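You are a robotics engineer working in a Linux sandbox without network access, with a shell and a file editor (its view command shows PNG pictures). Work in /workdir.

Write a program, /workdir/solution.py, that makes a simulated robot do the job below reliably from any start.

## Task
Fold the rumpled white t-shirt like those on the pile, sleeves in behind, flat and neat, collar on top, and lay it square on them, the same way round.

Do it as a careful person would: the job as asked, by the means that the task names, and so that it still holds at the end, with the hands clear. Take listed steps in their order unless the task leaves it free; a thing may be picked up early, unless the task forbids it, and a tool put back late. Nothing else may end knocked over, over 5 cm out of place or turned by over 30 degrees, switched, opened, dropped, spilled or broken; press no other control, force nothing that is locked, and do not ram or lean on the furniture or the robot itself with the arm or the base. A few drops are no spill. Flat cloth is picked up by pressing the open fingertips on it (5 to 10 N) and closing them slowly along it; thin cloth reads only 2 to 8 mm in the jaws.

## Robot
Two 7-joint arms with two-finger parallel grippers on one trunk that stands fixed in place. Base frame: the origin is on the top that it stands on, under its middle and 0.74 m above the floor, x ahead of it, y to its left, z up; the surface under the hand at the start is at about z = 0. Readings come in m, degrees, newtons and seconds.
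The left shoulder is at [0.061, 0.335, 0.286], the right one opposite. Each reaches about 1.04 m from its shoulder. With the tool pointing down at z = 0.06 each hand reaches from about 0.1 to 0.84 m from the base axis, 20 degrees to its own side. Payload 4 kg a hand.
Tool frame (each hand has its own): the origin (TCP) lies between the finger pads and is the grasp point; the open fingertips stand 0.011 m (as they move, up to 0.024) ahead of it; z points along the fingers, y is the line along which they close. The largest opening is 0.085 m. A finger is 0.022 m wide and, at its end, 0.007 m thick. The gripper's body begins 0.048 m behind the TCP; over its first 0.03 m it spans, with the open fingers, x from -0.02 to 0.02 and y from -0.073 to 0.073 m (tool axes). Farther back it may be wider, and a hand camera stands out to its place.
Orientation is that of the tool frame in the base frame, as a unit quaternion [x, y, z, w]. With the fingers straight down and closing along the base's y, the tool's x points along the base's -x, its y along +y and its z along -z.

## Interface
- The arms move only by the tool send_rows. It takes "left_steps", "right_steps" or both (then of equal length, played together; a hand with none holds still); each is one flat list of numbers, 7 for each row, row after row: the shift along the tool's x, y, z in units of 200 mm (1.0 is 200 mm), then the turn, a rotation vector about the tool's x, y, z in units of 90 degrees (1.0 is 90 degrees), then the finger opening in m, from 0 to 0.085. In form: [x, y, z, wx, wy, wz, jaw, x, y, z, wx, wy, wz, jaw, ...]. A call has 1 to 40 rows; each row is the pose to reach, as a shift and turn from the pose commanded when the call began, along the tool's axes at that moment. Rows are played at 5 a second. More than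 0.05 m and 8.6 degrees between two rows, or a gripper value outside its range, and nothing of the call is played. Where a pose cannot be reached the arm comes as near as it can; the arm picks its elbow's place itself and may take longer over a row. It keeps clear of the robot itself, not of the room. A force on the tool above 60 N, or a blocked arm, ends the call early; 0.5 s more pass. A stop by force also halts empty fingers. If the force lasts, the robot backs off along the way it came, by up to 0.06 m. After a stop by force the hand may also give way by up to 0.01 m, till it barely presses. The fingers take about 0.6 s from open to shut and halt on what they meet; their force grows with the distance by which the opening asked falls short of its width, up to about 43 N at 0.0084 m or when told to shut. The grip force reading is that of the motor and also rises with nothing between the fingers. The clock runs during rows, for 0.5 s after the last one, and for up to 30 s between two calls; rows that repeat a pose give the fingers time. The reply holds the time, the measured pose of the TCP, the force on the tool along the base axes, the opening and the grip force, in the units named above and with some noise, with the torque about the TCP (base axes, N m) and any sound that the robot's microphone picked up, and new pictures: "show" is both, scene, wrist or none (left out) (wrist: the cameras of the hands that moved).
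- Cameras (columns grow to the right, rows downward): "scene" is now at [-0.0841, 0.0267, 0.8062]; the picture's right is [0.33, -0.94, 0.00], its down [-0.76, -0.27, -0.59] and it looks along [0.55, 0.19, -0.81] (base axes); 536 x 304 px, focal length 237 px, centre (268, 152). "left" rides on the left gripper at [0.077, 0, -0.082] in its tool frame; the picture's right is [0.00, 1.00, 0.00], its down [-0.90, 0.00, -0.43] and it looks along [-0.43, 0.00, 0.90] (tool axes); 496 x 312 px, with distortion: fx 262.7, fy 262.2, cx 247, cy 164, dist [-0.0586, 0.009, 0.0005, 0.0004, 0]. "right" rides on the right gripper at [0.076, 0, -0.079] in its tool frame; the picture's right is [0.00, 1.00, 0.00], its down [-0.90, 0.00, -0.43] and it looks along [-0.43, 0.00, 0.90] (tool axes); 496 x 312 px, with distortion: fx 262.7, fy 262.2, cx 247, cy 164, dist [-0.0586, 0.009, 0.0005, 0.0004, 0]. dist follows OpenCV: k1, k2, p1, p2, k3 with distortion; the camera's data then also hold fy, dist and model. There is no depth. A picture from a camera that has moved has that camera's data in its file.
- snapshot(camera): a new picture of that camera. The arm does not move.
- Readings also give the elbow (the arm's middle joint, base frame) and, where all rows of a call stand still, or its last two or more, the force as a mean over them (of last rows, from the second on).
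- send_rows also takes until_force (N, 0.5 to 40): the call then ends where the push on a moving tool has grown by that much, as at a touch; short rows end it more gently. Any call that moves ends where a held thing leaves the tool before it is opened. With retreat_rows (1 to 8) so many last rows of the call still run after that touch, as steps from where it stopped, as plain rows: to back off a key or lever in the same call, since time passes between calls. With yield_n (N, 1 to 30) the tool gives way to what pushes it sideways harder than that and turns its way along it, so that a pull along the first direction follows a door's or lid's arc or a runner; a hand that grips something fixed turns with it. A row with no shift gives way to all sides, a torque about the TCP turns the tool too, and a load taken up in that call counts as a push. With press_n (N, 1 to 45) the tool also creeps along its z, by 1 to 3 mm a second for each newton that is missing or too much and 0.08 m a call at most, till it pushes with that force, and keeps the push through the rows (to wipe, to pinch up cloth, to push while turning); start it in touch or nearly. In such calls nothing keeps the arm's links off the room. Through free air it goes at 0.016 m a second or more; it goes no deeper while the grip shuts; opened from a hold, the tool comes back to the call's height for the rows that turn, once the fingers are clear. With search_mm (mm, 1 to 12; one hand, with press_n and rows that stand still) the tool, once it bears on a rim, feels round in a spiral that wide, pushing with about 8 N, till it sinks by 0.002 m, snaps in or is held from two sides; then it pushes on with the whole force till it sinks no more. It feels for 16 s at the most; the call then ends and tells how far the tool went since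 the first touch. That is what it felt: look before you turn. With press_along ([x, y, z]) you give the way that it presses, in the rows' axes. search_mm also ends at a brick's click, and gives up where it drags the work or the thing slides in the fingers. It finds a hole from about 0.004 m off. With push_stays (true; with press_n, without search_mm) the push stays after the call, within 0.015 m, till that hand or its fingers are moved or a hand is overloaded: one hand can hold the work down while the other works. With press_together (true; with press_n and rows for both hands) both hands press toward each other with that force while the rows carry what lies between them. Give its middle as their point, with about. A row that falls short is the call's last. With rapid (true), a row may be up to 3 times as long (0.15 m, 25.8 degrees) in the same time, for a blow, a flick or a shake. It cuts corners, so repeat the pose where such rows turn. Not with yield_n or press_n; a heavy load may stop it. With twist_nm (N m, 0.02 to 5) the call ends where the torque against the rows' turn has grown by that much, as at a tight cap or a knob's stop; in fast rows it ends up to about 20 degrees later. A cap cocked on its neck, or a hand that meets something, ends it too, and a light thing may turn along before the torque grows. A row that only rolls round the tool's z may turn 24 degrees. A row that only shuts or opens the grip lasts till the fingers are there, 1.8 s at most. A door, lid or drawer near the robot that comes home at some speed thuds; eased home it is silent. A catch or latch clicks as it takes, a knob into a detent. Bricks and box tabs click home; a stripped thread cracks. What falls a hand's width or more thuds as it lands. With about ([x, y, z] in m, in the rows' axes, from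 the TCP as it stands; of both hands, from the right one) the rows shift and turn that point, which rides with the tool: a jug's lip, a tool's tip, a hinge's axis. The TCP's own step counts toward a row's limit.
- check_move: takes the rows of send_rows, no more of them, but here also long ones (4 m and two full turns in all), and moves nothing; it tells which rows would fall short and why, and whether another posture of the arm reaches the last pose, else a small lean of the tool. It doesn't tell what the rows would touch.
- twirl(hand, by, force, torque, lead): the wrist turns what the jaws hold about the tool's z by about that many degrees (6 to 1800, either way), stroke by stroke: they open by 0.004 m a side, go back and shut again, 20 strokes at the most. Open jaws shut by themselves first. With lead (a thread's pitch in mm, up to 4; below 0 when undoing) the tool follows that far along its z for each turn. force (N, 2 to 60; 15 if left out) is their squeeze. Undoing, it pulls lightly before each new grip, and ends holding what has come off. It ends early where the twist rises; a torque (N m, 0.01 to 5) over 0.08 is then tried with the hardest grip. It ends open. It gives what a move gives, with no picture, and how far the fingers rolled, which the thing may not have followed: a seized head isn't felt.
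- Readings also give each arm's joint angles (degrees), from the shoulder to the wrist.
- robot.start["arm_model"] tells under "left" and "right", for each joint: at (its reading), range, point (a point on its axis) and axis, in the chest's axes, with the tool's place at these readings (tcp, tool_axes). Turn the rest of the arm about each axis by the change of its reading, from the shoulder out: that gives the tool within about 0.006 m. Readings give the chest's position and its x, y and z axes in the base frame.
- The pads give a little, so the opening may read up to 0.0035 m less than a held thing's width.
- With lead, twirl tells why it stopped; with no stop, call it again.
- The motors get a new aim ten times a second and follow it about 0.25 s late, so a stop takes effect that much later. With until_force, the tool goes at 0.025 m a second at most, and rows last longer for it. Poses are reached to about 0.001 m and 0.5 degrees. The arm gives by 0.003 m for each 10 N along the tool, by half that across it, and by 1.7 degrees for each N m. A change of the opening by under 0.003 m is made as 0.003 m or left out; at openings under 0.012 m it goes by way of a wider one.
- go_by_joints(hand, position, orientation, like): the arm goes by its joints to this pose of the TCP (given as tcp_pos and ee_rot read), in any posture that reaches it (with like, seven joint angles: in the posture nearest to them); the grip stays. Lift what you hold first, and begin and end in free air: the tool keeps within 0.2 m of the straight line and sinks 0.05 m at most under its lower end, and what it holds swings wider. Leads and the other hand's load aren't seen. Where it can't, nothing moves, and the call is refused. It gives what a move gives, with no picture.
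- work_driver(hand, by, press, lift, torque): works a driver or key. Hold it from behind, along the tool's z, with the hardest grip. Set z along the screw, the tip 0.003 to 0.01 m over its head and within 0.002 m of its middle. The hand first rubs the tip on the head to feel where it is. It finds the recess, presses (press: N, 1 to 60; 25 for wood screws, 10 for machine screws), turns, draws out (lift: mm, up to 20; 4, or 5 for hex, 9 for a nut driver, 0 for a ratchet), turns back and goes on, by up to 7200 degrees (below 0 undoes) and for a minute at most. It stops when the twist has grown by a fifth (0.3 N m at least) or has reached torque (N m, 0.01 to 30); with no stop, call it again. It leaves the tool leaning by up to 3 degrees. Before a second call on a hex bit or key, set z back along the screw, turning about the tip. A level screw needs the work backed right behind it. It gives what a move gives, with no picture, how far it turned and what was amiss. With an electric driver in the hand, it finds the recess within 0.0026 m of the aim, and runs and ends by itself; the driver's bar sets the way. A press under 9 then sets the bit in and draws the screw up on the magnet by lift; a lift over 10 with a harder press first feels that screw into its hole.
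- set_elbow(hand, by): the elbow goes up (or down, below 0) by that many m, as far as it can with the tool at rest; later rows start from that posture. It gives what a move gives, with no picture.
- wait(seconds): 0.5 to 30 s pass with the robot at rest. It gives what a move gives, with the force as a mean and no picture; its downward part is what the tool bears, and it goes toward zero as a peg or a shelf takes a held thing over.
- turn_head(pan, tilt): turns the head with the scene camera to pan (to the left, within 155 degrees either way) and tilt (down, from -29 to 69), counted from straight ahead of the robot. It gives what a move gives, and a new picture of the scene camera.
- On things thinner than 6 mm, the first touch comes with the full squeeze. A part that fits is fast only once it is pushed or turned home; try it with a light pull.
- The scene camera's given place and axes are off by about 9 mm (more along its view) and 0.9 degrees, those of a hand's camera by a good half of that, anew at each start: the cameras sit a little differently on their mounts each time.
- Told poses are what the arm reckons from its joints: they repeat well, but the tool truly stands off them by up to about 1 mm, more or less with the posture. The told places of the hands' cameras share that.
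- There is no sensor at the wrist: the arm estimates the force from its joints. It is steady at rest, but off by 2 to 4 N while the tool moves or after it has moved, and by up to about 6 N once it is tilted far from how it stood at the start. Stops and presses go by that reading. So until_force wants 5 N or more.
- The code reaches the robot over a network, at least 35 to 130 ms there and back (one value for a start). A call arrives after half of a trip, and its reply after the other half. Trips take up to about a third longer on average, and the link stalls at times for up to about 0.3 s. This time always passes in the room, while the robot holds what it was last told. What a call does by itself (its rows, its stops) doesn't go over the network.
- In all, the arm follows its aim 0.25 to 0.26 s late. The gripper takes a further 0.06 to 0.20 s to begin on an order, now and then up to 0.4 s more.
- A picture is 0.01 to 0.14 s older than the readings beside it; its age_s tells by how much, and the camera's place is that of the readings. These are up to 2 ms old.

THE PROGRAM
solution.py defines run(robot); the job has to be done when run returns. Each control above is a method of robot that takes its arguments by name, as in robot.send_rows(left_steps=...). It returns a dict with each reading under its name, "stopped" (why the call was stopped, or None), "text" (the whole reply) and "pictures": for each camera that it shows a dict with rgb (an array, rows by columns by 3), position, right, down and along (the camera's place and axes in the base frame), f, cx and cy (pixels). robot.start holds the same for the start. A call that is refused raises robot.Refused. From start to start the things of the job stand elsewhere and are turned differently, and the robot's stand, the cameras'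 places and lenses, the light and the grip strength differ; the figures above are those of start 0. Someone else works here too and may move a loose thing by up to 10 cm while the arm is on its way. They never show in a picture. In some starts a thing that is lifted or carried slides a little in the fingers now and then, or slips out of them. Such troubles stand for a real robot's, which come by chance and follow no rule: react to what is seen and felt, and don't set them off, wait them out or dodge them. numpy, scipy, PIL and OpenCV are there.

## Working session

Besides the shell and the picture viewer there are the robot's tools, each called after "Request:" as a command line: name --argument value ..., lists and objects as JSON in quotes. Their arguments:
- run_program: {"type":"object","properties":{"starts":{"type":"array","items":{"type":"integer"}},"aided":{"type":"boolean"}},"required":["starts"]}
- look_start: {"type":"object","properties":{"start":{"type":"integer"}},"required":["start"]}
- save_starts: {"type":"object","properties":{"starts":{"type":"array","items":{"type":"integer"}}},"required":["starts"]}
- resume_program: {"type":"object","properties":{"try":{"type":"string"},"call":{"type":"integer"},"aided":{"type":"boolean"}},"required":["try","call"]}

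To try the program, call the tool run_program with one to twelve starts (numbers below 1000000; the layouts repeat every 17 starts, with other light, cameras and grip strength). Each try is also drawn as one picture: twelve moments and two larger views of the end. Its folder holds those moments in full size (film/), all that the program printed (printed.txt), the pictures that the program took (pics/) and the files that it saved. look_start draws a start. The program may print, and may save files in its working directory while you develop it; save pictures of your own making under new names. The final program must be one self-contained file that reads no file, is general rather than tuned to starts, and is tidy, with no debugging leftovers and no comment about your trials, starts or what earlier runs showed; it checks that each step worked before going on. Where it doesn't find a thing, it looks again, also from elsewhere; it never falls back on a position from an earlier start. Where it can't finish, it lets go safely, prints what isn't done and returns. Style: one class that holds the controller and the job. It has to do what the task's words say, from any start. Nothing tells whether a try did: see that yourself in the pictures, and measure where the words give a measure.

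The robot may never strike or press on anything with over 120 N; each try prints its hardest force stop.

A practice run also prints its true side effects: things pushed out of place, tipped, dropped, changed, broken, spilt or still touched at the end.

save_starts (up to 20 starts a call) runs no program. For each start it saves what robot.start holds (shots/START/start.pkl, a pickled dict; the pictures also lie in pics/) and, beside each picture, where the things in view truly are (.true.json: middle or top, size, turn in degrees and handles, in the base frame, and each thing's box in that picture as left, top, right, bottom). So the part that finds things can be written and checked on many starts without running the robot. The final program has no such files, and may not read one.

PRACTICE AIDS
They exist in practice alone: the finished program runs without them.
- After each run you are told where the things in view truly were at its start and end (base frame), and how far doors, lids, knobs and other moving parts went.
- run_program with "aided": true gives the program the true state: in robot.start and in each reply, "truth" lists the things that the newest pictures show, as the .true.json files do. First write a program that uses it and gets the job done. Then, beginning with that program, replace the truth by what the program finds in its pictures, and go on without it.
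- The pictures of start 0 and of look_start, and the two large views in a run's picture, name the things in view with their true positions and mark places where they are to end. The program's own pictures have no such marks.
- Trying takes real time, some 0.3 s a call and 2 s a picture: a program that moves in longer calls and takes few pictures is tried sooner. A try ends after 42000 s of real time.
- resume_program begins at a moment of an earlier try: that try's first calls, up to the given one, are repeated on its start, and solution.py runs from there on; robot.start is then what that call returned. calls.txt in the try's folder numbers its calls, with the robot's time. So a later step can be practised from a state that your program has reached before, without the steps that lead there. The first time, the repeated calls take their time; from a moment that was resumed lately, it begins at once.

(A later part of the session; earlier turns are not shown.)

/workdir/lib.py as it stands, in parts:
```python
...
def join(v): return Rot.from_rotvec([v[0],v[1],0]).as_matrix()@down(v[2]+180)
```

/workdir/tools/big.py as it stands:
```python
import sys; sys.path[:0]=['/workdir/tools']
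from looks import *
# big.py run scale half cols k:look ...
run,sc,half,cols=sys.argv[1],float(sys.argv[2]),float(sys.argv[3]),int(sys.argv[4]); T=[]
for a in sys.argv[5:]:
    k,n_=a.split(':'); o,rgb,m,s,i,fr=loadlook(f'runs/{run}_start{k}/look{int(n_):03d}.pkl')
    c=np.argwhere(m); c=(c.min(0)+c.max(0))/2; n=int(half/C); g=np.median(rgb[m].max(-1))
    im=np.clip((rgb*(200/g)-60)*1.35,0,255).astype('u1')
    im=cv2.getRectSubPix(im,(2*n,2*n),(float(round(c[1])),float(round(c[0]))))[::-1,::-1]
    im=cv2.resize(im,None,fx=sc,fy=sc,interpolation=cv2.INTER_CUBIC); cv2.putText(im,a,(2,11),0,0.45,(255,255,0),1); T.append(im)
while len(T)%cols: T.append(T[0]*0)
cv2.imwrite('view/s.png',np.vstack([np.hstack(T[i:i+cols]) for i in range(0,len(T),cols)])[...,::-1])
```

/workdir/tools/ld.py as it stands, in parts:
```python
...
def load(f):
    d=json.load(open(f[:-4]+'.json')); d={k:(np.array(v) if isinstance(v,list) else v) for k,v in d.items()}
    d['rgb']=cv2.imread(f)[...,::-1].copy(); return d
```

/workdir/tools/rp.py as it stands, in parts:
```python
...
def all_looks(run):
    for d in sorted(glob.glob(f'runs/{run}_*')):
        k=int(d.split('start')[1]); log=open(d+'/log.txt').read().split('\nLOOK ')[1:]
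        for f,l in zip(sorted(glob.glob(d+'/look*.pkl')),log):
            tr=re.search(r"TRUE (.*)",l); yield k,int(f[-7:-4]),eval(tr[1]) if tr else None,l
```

View /workdir/view/s.png

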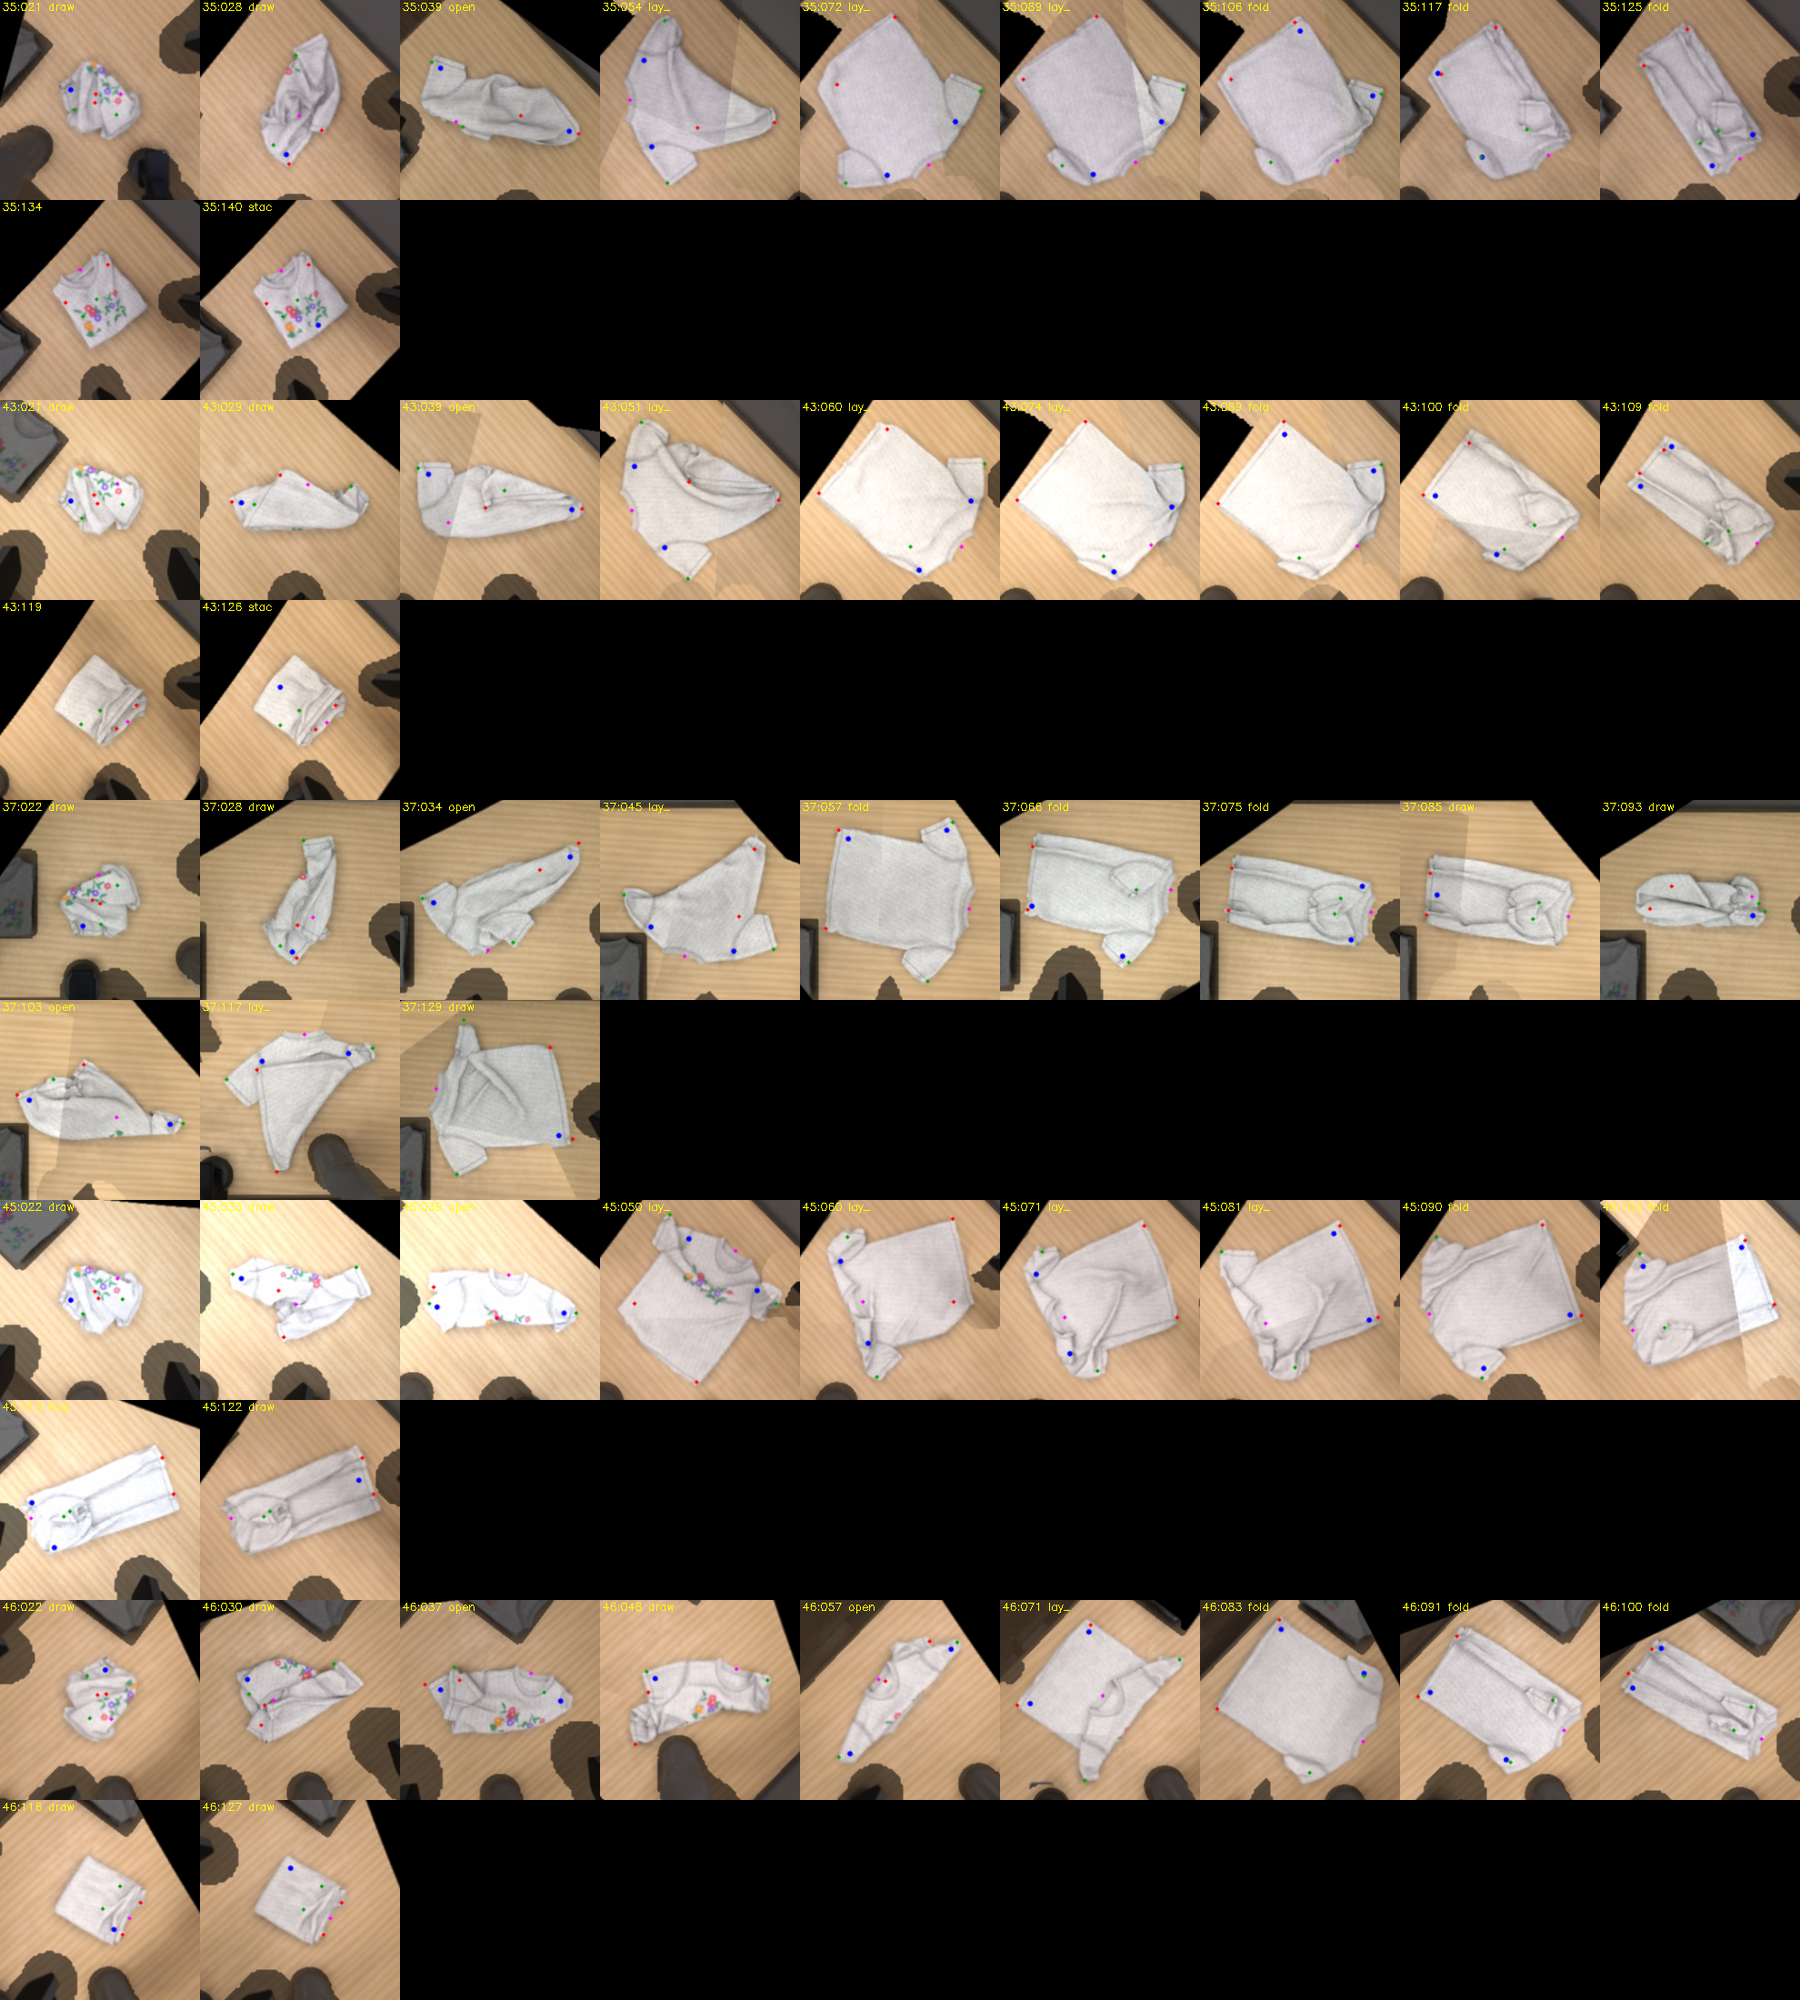

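View /workdir/start0/pics/000_scene.png

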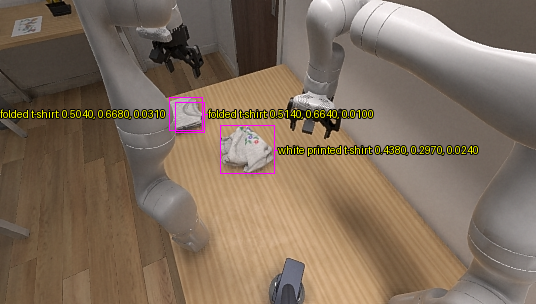

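```bash
cd /workdir; cat runs/014_start35/pics/054_left.json; echo; grep -rh -A3 "every row" runs/*/log.txt runs/*/printed.txt | head -12; grep -rhi "fall short\|falls short" runs/*/log.txt runs/*/printed.txt | head -5; grep -B14 -A8 "STOP=" runs/014_start47/log.txt; grep ^edges runs/014_start47/log.txt; cat tools/t_table.py
```

```text
{"position": [0.6314, 0.1493, 0.2088], "right": [-0.8009, -0.5987, -0.0011], "down": [-0.5405, 0.7222, 0.4318], "along": [-0.2577, 0.3464, -0.902], "f": 262.7, "cx": 247.0, "cy": 164.0, "fy": 262.2, "dist": [-0.0586, 0.009, 0.0005, 0.0004, 0], "model": "radial", "age_s": 0.115}
{'stopped': None, 'text': 'every row is in reach', 'every row is in reach': '', 'truth': [{'name': 'white printed t-shirt', 'centre': [0.239, -0.056, 0.024], 'corners': [[0.135, 0.022, 0.012], [0.232, -0.162, 0.011], [0.343, -0.11, 0.001], [0.228, 0.066, 0.027]], 'top_z': 0.068, 'own_corners': [[0.227, -0.027, 0.001], [0.218, -0.051, 0.001], [0.269, -0.101, 0.001], [0.156, -0.052, 0.007]], 'lies_open': 0.23, 'neck': [0.299, -0.046, 0.01]}, {'name': 'folded t-shirt', 'centre': [0.247, 0.229, 0.031], 'size': [0.189, 0.229, 0.021], 'yaw': -89.0, 'tilt': 0, 'foot_top_z': [0.021, 0.042]}, {'name': 'folded t-shirt', 'centre': [0.257, 0.233, 0.01], 'size': [0.189, 0.229, 0.021], 'yaw': -92.0, 'tilt': 0, 'foot_top_z': [-0.002, 0.022]}]}
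left (0.13, 0) 0 every row is in reach
left (0.13, 0) -70 every row is in reach
left (0.11, 0) 0 every row is in reach
left (0.11, 0) -70 every row is in reach
left (0.09, 0) 0 every row is in reach
left (0.09, 0) -70 left hand would fall short: row 2 (row 2: the arm would meet the robot's body; short by 0.008 m and 0.0 degrees; no clear posture reaches the last pose from here; it does with the tool turned by [-14.0, 6.0, 0.0] degrees about the
left (0.07, 0) 0 every row is in reach
left (0.07, 0) -70 left hand would fall short: row 2 (row 2: the arm would meet the robot's body; short by 0.036 m and 0.0 degrees; no clear posture reaches the last pose from here)
left (0.09, -0.06) 0 every row is in reach
left (0.09, -0.06) -70 every row is in reach
left (0.06, -0.1) 0 every row is in reach
left (0.09, 0) -70 left hand would fall short: row 2 (row 2: the arm would meet the robot's body; short by 0.008 m and 0.0 degrees; no clear posture reaches the last pose from here; it does with the tool turned by [-14.0, 6.0, 0.0] degrees about the
left (0.07, 0) -70 left hand would fall short: row 2 (row 2: the arm would meet the robot's body; short by 0.036 m and 0.0 degrees; no clear posture reaches the last pose from here)
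right (0.09, 0) 70 right hand would fall short: row 2 (row 2: the arm would meet the robot's body; short by 0.008 m and 0.0 degrees; no clear posture reaches the last pose from here; it does with the tool turned by [5.0, 14.0, 0.0] degrees about the
right (0.07, 0) 70 right hand would fall short: row 2 (row 2: the arm would meet the robot's body; short by 0.038 m and 0.0 degrees; no clear posture reaches the last pose from here)
behind 0.09 0 -60 left hand would fall short: row 2 (row 2: the arm would meet the other arm; short by 0.014 m and 0.0 degrees; another posture of the arm reaches the last pose)
[49] t=146.3 real=28 go_by_joints travel<approach<handle<open_up
     r [0.299, -0.113, 0.125] F[1.3, 1.6, -1.4] w0.0851 g0.1 q[15, 24, -24, 120, 0, 43, 117]
[50] t=149.9 real=11 go_by_joints travel<approach<handle<open_up
     l [0.373, 0.314, 0.125] F[0.7, -0.1, 0.2] w0.0848 g0.1 q[2, 17, 0, 126, 0, 36, 1]
[51] t=151.2 real=6 1 move<approach<handle<open_up
     l [0.373, 0.314, 0.125] F[0.2, 0.2, -0.2] w0.0304 g0.0 q[2, 17, 0, 126, 0, 36, 1]
     r [0.299, -0.113, 0.125] F[1.1, 1.6, -1.3] w0.0307 g0.1 q[15, 24, -24, 120, 0, 43, 118]
[52] t=154.1 real=122 11 move<go<pinch<handle
     l [0.373, 0.316, 0.026] F[0.6, 1.4, 4.0] w0.0029 g3.1 q[3, 33, 0, 131, 0, 16, 1]
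     r [0.298, -0.112, 0.028] F[-1.8, -2.0, 10.0] w0.0035 g6.8 q[36, 34, -9, 130, 16, 17, 97]
[53] t=155.3 real=90 3 move<go<pinch<handle
     l [0.373, 0.314, 0.026] F[0.3, 1.5, 3.8] w0.0029 g3.2 q[3, 33, 0, 132, 0, 15, 1]
     r [0.299, -0.112, 0.028] F[-2.7, -1.9, 15.5] w0.0035 g6.8 q[35, 34, -9, 129, 15, 18, 97]
   audit ['handle', 'open_up', 'spread_out']: left 0.0@0 right 7.0@3 clash 0.0@0 of 37
[54] t=163.0 real=366 37 move<handle<open_up<spread_out STOP=stopped in row 29 (right hand): the arm was blocked (upper arm on something outside); the commanded pose is now the measured one
     l [0.546, 0.22, 0.088] F[-0.3, 0.1, -0.5] w0.0029 g2.3 q[12, 40, -1, 93, 1, 48, 18]
     r [0.282, -0.122, 0.086] F[-0.9, 1.7, -2.2] w0.0035 g6.2 q[7, 34, -51, 127, 44, 41, 37]
trying again: a move ended early: stopped in row 29 (right hand): the arm was blocked (upper arm on something outside); the commanded pose is now the measured one
   audit ['let_go', 'spread_out', 'run']: left 0.0@0 right 18.2@0 clash 0.0@0 of 27
[55] t=169.5 real=285 27 move<let_go<spread_out<run
     l [0.372, 0.314, 0.05] F[0.8, -1.0, -0.6] w0.0029 g2.5 q[2, 29, -1, 130, 1, 21, 0]
     r [0.299, -0.112, 0.05] F[-1.6, 0.6, 0.1] w0.0032 g6.7 q[36, 30, -8, 129, 10, 22, 102]
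[56] t=172.3 real=120 3 move<let_go<spread_out<run
edges [(45, 1.01, False), (135, 0.325, False), (-135, 0.75, True), (-45, 0.49, True)]
edges [(45, 1.01, False), (135, 0.319, False), (-135, 0.75, True), (-45, 0.49, True)]
import sys,pickle,time,glob; sys.path[:0]=['/workdir','/workdir/tools']
from job import *; from ld import load
class R:
    def __init__(s,d):
        k=int(d.split('start')[1]); s.start=pickle.load(open(f'shots/{k%17}/start.pkl','rb')); s.d=d
    def turn_head(s,pan,tilt):
        i=(-120,-60,120,60,0).index(pan); d=dict(s.start); d['pictures']={'scene':load(f'{s.d}/pics/00{i+1}_scene.png')}; return d
if __name__=='__main__':
  T=[];E={}
  for d in sys.argv[1:]:
    j=ShirtFolder(R(d)); t1=time.time(); j.find_table(); t2=time.time(); e=j.edges
    print(d,[(round(np.degrees(np.angle(n))),round(float(d),3),int(w)) for n,d,w in e],round(e[0][1]+e[2][1],3),round(e[1][1]+e[3][1],3),round(t2-t1,1))
    v=j.merged(j.pan_round((-120,-60,120,60,0))); im=(v.rgb*v.visible[...,None]).astype('u1')
    im[np.abs(j.room(v.cells))<0.004]=(255,0,0)
    for m in j.blobs(v,0.006): im[border(m)]=(0,0,255)
    T.append(cv2.resize(im[::-1,::-1],(400,400),interpolation=cv2.INTER_AREA))
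  while len(T)%4: T.append(T[0]*0)
  cv2.imwrite('view/s.png',np.vstack([np.hstack(T[i:i+4]) for i in range(0,len(T),4)])[...,::-1])
```

```bash
cd /workdir; python - <<'E'
import pickle,numpy as np
L=pickle.load(open('tools/layouts.pkl','rb'))
B={'l':0.06+0.33j,'r':0.06-0.33j}
for k,v in sorted(L.items()):
    print(k,[(int(np.degrees(np.angle(n))),round(float(d),3),int(w),[round(d-(b*np.conj(n)).real,2) for b in B.values()]) for n,d,w in v['edges']], np.round(v['pile']['centre'],2))
E
for k in 34 35 36 37 38 39 42 43 45 46 47 49; do echo $k $((k%17)); grep ^edges runs/014_start$k/log.txt | sed -n '1p;$p'; done
```

```text
0 [(45, 1.018, 0, [np.float64(0.74), np.float64(1.21)]), (135, 0.273, 0, [np.float64(0.08), np.float64(0.55)]), (-134, 0.747, 1, [np.float64(1.02), np.float64(0.55)]), (-44, 0.537, 1, [np.float64(0.73), np.float64(0.26)])] (0.5+0.67j)
1 [(45, 0.693, 0, [np.float64(0.42), np.float64(0.89)]), (135, 0.258, 0, [np.float64(0.07), np.float64(0.53)]), (-134, 1.037, 1, [np.float64(1.31), np.float64(0.84)]), (-44, 0.517, 1, [np.float64(0.71), np.float64(0.24)])] (0.32+0.42j)
2 [(45, 0.967, 0, [np.float64(0.69), np.float64(1.16)]), (135, 0.273, 0, [np.float64(0.08), np.float64(0.55)]), (-135, 0.807, 1, [np.float64(1.08), np.float64(0.62)]), (-45, 0.547, 1, [np.float64(0.74), np.float64(0.27)])] (0.48+0.6j)
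3 [(1, 0.707, 1, [np.float64(0.64), np.float64(0.65)]), (91, 0.408, 0, [np.float64(0.08), np.float64(0.74)]), (-179, 0.058, 0, [np.float64(0.12), np.float64(0.11)]), (-89, 0.707, 0, [np.float64(1.04), np.float64(0.38)])] (0.25+0.23j)
4 [(44, 0.355, 0, [np.float64(0.08), np.float64(0.54)]), (134, 1.022, 1, [np.float64(0.83), np.float64(1.3)]), (-135, 0.422, 1, [np.float64(0.7), np.float64(0.23)]), (-45, 0.682, 0, [np.float64(0.88), np.float64(0.41)])] (0.47-0.28j)
5 [(45, 0.355, 0, [np.float64(0.08), np.float64(0.55)]), (135, 0.823, 1, [np.float64(0.63), np.float64(1.1)]), (-135, 0.422, 1, [np.float64(0.7), np.float64(0.23)]), (-45, 0.882, 0, [np.float64(1.07), np.float64(0.61)])] (0.52+0.76j)
7 [(44, 1.047, 0, [np.float64(0.78), np.float64(1.23)]), (134, 0.367, 0, [np.float64(0.17), np.float64(0.65)]), (-136, 0.698, 1, [np.float64(0.97), np.float64(0.51)]), (-46, 0.438, 1, [np.float64(0.63), np.float64(0.16)])] (0.47+0.74j)
8 [(45, 0.355, 0, [np.float64(0.08), np.float64(0.55)]), (135, 0.953, 1, [np.float64(0.76), np.float64(1.23)]), (-134, 0.438, 1, [np.float64(0.71), np.float64(0.24)]), (-44, 0.807, 0, [np.float64(1.0), np.float64(0.53)])] (0.58-0.28j)
9 [(44, 0.972, 0, [np.float64(0.7), np.float64(1.16)]), (134, 0.268, 0, [np.float64(0.07), np.float64(0.54)]), (-135, 0.737, 1, [np.float64(1.01), np.float64(0.55)]), (-45, 0.527, 1, [np.float64(0.72), np.float64(0.25)])] (0.59+0.56j)
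10 [(45, 0.355, 0, [np.float64(0.08), np.float64(0.55)]), (135, 1.057, 1, [np.float64(0.87), np.float64(1.33)]), (-135, 0.448, 1, [np.float64(0.72), np.float64(0.26)]), (-45, 0.707, 0, [np.float64(0.9), np.float64(0.43)])] (0.48-0.26j)
12 [(44, 0.355, 0, [np.float64(0.08), np.float64(0.54)]), (134, 0.847, 1, [np.float64(0.65), np.float64(1.12)]), (-135, 0.432, 1, [np.float64(0.71), np.float64(0.24)]), (-45, 0.877, 0, [np.float64(1.07), np.float64(0.6)])] (0.65-0.34j)
16 [(44, 0.355, 0, [np.float64(0.08), np.float64(0.54)]), (134, 1.052, 1, [np.float64(0.86), np.float64(1.33)]), (-136, 0.458, 1, [np.float64(0.73), np.float64(0.27)]), (-46, 0.698, 0, [np.float64(0.89), np.float64(0.42)])] (0.52-0.25j)
34 0
edges [(43, 0.99, False), (133, 0.265, False), (-137, 0.74, True), (-47, 0.535, True)]
edges [(43, 1.008, False), (133, 0.299, False), (-137, 0.74, True), (-47, 0.535, True)]
35 1
edges [(45, 0.715, False), (135, 0.275, False), (-135, 1.06, True), (-45, 0.545, True)]
edges [(45, 0.701, False), (135, 0.275, False), (-135, 1.06, True), (-45, 0.541, True)]
36 2
edges [(45, 0.925, False), (135, 0.27, False), (-135, 0.78, True), (-45, 0.525, True)]
edges [(45, 0.965, False), (135, 0.27, False), (-135, 0.78, True), (-45, 0.525, True)]
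37 3
edges [(0, 0.765, True), (90, 0.41, False), (180, 0.065, False), (-90, 1.2, True)]
edges [(0, 0.765, True), (90, 0.402, False), (180, 0.065, False), (-90, 1.2, True)]
38 4
edges [(45, 0.375, False), (135, 1.055, True), (-135, 0.44, True), (-45, 0.71, False)]
edges [(45, 0.375, False), (135, 1.055, True), (-135, 0.44, True), (-45, 0.69, False)]
39 5
edges [(47, 0.365, False), (137, 0.845, True), (-133, 0.43, True), (-43, 0.885, False)]
edges [(47, 0.365, False), (137, 0.845, True), (-133, 0.43, True), (-43, 0.885, False)]
42 8
edges [(45, 0.39, False), (135, 0.975, True), (-135, 0.445, True), (-45, 0.83, False)]
edges [(45, 0.37, False), (135, 0.975, True), (-135, 0.445, True), (-45, 0.796, False)]
43 9
edges [(45, 1.045, False), (135, 0.275, False), (-135, 0.765, True), (-45, 0.555, True)]
edges [(45, 1.045, False), (135, 0.275, False), (-135, 0.765, True), (-45, 0.533, True)]
45 11
edges [(45, 0.945, False), (135, 0.27, False), (-135, 0.8, True), (-45, 0.535, True)]
edges [(45, 0.945, False), (135, 0.27, False), (-135, 0.8, True), (-45, 0.535, True)]
46 12
edges [(46, 0.37, False), (136, 0.845, True), (-134, 0.435, True), (-44, 0.91, False)]
edges [(46, 0.35, False), (136, 0.845, True), (-134, 0.435, True), (-44, 0.904, False)]
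47 13
edges [(45, 1.01, False), (135, 0.325, False), (-135, 0.75, True), (-45, 0.49, True)]
edges [(45, 1.01, False), (135, 0.319, False), (-135, 0.75, True), (-45, 0.49, True)]
49 15
edges [(45, 1.005, False), (135, 0.325, False), (-135, 0.76, True), (-45, 0.495, True)]
edges [(45, 1.005, False), (135, 0.32, False), (-135, 0.76, True), (-45, 0.495, True)]
```

```bash
cd /workdir; grep -B9 -A6 "REFUSED" runs/014_start49/log.txt runs/014_start46/log.txt | cut -c1-260; grep -h "audit" runs/014_*/log.txt | grep travel | sort -t' ' -k9 | awk '{print}' | cut -c1-140 | head -70
```

```text
runs/014_start49/log.txt-   audit ['travel', 'approach', 'handle']: left 0.0@0 right 5.4@0 clash 0.0@0 of 25
runs/014_start49/log.txt-   audit ['travel', 'approach', 'handle']: left 0.0@0 right 6.8@24 clash 0.0@0 of 25
runs/014_start49/log.txt-   audit ['travel', 'approach', 'handle']: left 0.0@0 right 6.8@0 clash 4.6@24 of 25
runs/014_start49/log.txt-[57] t=169.6 real=14 go_by_joints travel<approach<handle<draw_out
runs/014_start49/log.txt-     l [0.139, 0.03, 0.3] F[-0.4, 1.5, -0.4] w0.0851 g0.1 q[66, 2, -9, 106, 0, 72, 0] UNLIKE [75, 2, 0, 106, 0, 72, 0]
runs/014_start49/log.txt-[58] t=172.9 real=9 go_by_joints travel<approach<handle<draw_out
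runs/014_start49/log.txt-     l [0.36, 0.249, 0.3] F[0.5, -1.3, -1.0] w0.0851 g0.0 q[33, 1, 19, 107, 0, 72, 1] UNLIKE [15, 2, 0, 106, 0, 72, 0]
runs/014_start49/log.txt-[59] t=177.1 real=11 go_by_joints travel<approach<handle<draw_out
runs/014_start49/log.txt-     r [0.341, -0.197, 0.3] F[0.8, 2.2, 0.8] w0.0851 g0.0 q[31, 1, 6, 107, 0, 72, 0] UNLIKE [25, 2, 0, 106, 0, 72, 0]
runs/014_start49/log.txt:  REFUSED go_by_joints it found no way there; nothing moved
runs/014_start49/log.txt-trying again: the left hand cannot get there: it found no way there; nothing moved
runs/014_start49/log.txt-   audit ['let_go', 'spread_out', 'run']: left 0.0@0 right 6.8@0 clash 0.0@0 of 2
runs/014_start49/log.txt-[61] t=178.1 real=2 2 move<let_go<spread_out<run
runs/014_start49/log.txt-     l [0.36, 0.248, 0.3] F[0.4, -1.4, -1.0] w0.0851 g0.0 q[33, 1, 19, 107, 0, 72, 0]
runs/014_start49/log.txt-   audit ['let_go', 'spread_out', 'run']: left 0.0@0 right 6.8@0 clash 0.0@0 of 2
runs/014_start49/log.txt-[62] t=179.0 real=2 2 move<let_go<spread_out<run
--
runs/014_start46/log.txt-HANDLE draw_out cost 0.8 total -9.6 {'left': ['(0.228,-0.345)', 0, '(0.557,-0.197)', 79, 11]}
runs/014_start46/log.txt-   audit ['travel', 'approach', 'handle']: left 0.0@0 right 5.4@24 clash 0.0@0 of 25
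runs/014_start46/log.txt-   audit ['travel', 'approach', 'handle']: left 0.4@24 right 5.4@0 clash 2.9@24 of 25
runs/014_start46/log.txt-[117] t=366.3 real=11 go_by_joints travel<approach<handle<draw_out
runs/014_start46/log.txt-     l [0.523, 0.204, 0.3] F[1.8, -0.2, 0.4] w0.0848 g0.1 q[15, 24, 0, 77, 0, 79, 0]
runs/014_start46/log.txt-[118] t=369.2 real=12 go_by_joints travel<approach<handle<draw_out
runs/014_start46/log.txt-     r [0.36, -0.248, 0.3] F[1.3, -0.1, -0.2] w0.05 g0.1 q[9, 2, -6, 106, 0, 72, 0] UNLIKE [15, 2, 0, 106, 0, 72, 0]
runs/014_start46/log.txt-[119] t=373.9 real=12 go_by_joints travel<approach<handle<draw_out
runs/014_start46/log.txt-     r [-0.066, 0.133, 0.3] F[0.9, 0.3, -0.8] w0.05 g0.1 q[103, 24, -2, 77, 1, 79, -1]
runs/014_start46/log.txt:  REFUSED go_by_joints it found no way there; nothing moved
runs/014_start46/log.txt-trying again: the left hand cannot get there: it found no way there; nothing moved
runs/014_start46/log.txt-   audit ['let_go', 'spread_out', 'run']: left 0.0@0 right 5.3@0 clash 0.0@0 of 2
runs/014_start46/log.txt-[121] t=374.9 real=2 2 move<let_go<spread_out<run
runs/014_start46/log.txt-     l [0.523, 0.204, 0.3] F[1.6, -0.3, 0.3] w0.0848 g0.1 q[15, 24, 0, 77, 0, 79, 0]
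runs/014_start46/log.txt-   audit ['let_go', 'spread_out', 'run']: left 0.0@0 right 5.3@1 clash 0.0@0 of 2
runs/014_start46/log.txt-[122] t=375.9 real=2 2 move<let_go<spread_out<run
   audit ['travel', 'watch', 'look']: left 0.0@0 right 0.0@0 clash 1.5@0 of 25
   audit ['travel', 'watch', 'look']: left 0.0@0 right 0.0@0 clash 1.5@0 of 25
   audit ['travel', 'watch', 'look']: left 0.0@0 right 0.0@0 clash 1.5@24 of 25
   audit ['travel', 'watch', 'look']: left 0.0@0 right 0.0@0 clash 1.5@24 of 25
   audit ['travel', 'approach', 'handle']: left 0.0@0 right 0.0@0 clash 5.9@18 of 25
   audit ['travel', 'watch', 'look']: left 0.0@0 right 0.0@0 clash 6.3@14 of 25
   audit ['travel', 'watch', 'look']: left 0.0@0 right 0.1@0 clash 1.6@13 of 25
   audit ['travel', 'approach', 'handle']: left 0.0@0 right 1.8@0 clash 0.0@0 of 25
   audit ['travel', 'watch', 'look']: left 0.0@0 right 2.0@0 clash 0.0@0 of 25
   audit ['travel', 'watch', 'look']: left 0.0@0 right 2.2@1 clash 0.0@0 of 25
   audit ['travel', 'watch', 'look']: left 0.0@0 right 2.3@0 clash 0.0@0 of 25
   audit ['travel', 'watch', 'look']: left 0.0@0 right 2.6@0 clash 0.0@0 of 25
   audit ['travel', 'watch', 'look']: left 0.0@0 right 2.8@2 clash 0.0@0 of 25
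   audit ['travel', 'approach', 'handle']: left 0.0@0 right 3.0@22 clash 0.0@0 of 25
   audit ['travel', 'watch', 'look']: left 0.0@0 right 3.1@24 clash 0.0@0 of 25
   audit ['travel', 'approach', 'handle']: left 0.0@0 right 3.2@0 clash 0.0@0 of 25
   audit ['travel', 'watch', 'look']: left 0.0@0 right 4.3@0 clash 0.0@0 of 25
   audit ['travel', 'watch', 'look']: left 0.0@0 right 4.3@0 clash 1.1@24 of 25
   audit ['travel', 'approach', 'handle']: left 0.0@0 right 5.1@0 clash 0.0@0 of 25
   audit ['travel', 'watch', 'look']: left 0.0@0 right 5.1@0 clash 0.0@0 of 25
   audit ['travel', 'watch', 'look']: left 0.0@0 right 5.1@0 clash 0.1@24 of 25
   audit ['travel', 'approach', 'handle']: left 0.0@0 right 5.1@24 clash 0.0@0 of 25
   audit ['travel', 'watch', 'look']: left 0.0@0 right 5.3@0 clash 0.0@0 of 25
   audit ['travel', 'watch', 'look']: left 0.0@0 right 5.3@0 clash 0.0@0 of 25
   audit ['travel', 'watch', 'look']: left 0.0@0 right 5.3@0 clash 0.0@0 of 25
   audit ['travel', 'approach', 'handle']: left 0.0@0 right 5.3@24 clash 0.0@0 of 25
   audit ['travel', 'approach', 'handle']: left 0.0@0 right 5.4@0 clash 0.0@0 of 25
   audit ['travel', 'watch', 'look']: left 0.0@0 right 5.4@0 clash 0.0@0 of 25
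   audit ['travel', 'watch', 'look']: left 0.0@0 right 5.4@0 clash 0.0@0 of 25
   audit ['travel', 'watch', 'look']: left 0.0@0 right 5.4@0 clash 0.0@0 of 25
   audit ['travel', 'approach', 'handle']: left 0.0@0 right 5.4@24 clash 0.0@0 of 25
   audit ['travel', 'watch', 'look']: left 0.0@0 right 5.4@24 clash 0.0@14 of 25
   audit ['travel', 'approach', 'handle']: left 0.0@0 right 5.7@0 clash 0.0@0 of 25
   audit ['travel', 'approach', 'handle']: left 0.0@0 right 5.7@24 clash 0.0@0 of 25
   audit ['travel', 'approach', 'handle']: left 0.0@0 right 5.8@0 clash 0.0@0 of 25
   audit ['travel', 'watch', 'look']: left 0.0@0 right 5.8@0 clash 0.0@0 of 25
   audit ['travel', 'watch', 'look']: left 0.0@0 right 5.8@0 clash 0.0@0 of 25
   audit ['travel', 'approach', 'handle']: left 0.0@0 right 5.8@24 clash 0.0@0 of 25
   audit ['travel', 'watch', 'look']: left 0.0@0 right 6.7@0 clash 0.0@0 of 25
   audit ['travel', 'approach', 'handle']: left 0.0@0 right 6.7@24 clash 0.0@0 of 25
   audit ['travel', 'approach', 'handle']: left 0.0@0 right 6.8@0 clash 0.0@0 of 25
   audit ['travel', 'watch', 'look']: left 0.0@0 right 6.8@0 clash 0.0@0 of 25
   audit ['travel', 'watch', 'look']: left 0.0@0 right 6.8@0 clash 0.0@0 of 25
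   audit ['travel', 'watch', 'look']: left 0.0@0 right 6.8@0 clash 0.7@24 of 25
   audit ['travel', 'approach', 'handle']: left 0.0@0 right 6.8@0 clash 4.6@24 of 25
   audit ['travel', 'approach', 'handle']: left 0.0@0 right 6.8@24 clash 0.0@0 of 25
   audit ['travel', 'approach', 'handle']: left 0.0@0 right 6.8@24 clash 0.0@0 of 25
   audit ['travel', 'watch', 'look']: left 0.1@0 right 0.0@0 clash 6.1@11 of 25
   audit ['travel', 'watch', 'look']: left 0.1@0 right 0.0@0 clash 6.2@11 of 25
   audit ['travel', 'watch', 'look']: left 0.1@0 right 0.4@0 clash 2.1@12 of 25
   audit ['travel', 'watch', 'look']: left 0.1@0 right 0.4@0 clash 2.1@12 of 25
   audit ['travel', 'watch', 'look']: left 0.1@0 right 0.6@0 clash 2.1@12 of 25
   audit ['travel', 'watch', 'look']: left 0.2@21 right 3.1@0 clash 0.0@0 of 25
   audit ['travel', 'approach', 'handle']: left 0.4@24 right 5.4@0 clash 2.9@24 of 25
   audit ['travel', 'approach', 'handle']: left 10.9@0 right 5.4@0 clash 0.0@0 of 25
   audit ['travel', 'watch', 'look']: left 12.0@24 right 5.4@0 clash 0.0@0 of 25
   audit ['travel', 'watch', 'look']: left 17.6@0 right 0.0@0 clash 0.0@0 of 25
   audit ['travel', 'watch', 'look']: left 17.6@0 right 0.0@0 clash 0.5@0 of 25
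   audit ['travel', 'approach', 'handle']: left 2.0@0 right 0.0@0 clash 0.0@0 of 25
   audit ['travel', 'watch', 'look']: left 2.2@24 right 0.0@0 clash 0.0@0 of 25
   audit ['travel', 'watch', 'look']: left 3.8@0 right 0.0@0 clash 0.0@0 of 25
   audit ['travel', 'watch', 'look']: left 31.7@0 right 0.0@0 clash 0.3@0 of 1
   audit ['travel', 'approach', 'handle']: left 4.0@0 right 0.0@0 clash 0.0@0 of 25
   audit ['travel', 'approach', 'handle']: left 4.0@24 right 0.0@0 clash 0.0@0 of 25
   audit ['travel', 'watch', 'look']: left 8.8@0 right 0.0@0 clash 0.0@0 of 25
```

```bash
cd /workdir; python - <<'E'
import sys; sys.path[:0]=['/workdir/tools']
from rp import *
out=[]
for k,n,tr,l in all_looks('014'):
    m=re.search(r'flat m(\S+) e(\S+) grave (\w+) slight (\w+)',l)
    if m and m[3]=='False': out.append(f'{k}:{n}')
print(' '.join(out))
E
python tools/big.py 014 1.7 0.28 5 $(python - <<'E'
import sys,re; sys.path[:0]=['/workdir/tools']
from rp import *
seen=set()
for k,n,tr,l in all_looks('014'):
    m=re.search(r'flat m(\S+) e(\S+) grave (\w+) slight (\w+)',l)
    key=(k,str(tr['centre']))
    if m and m[3]=='False' and key not in seen: print(f'{k}:{n}'); seen.add(key)
E
)
```

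```text
34:110 35:72 35:89 35:106 36:68 36:78 36:90 37:57 38:64 38:74 38:84 38:87 38:95 38:105 38:108 38:118 38:128 39:84 39:139 43:60 43:74 43:89 45:90 46:83 47:105 49:130
```

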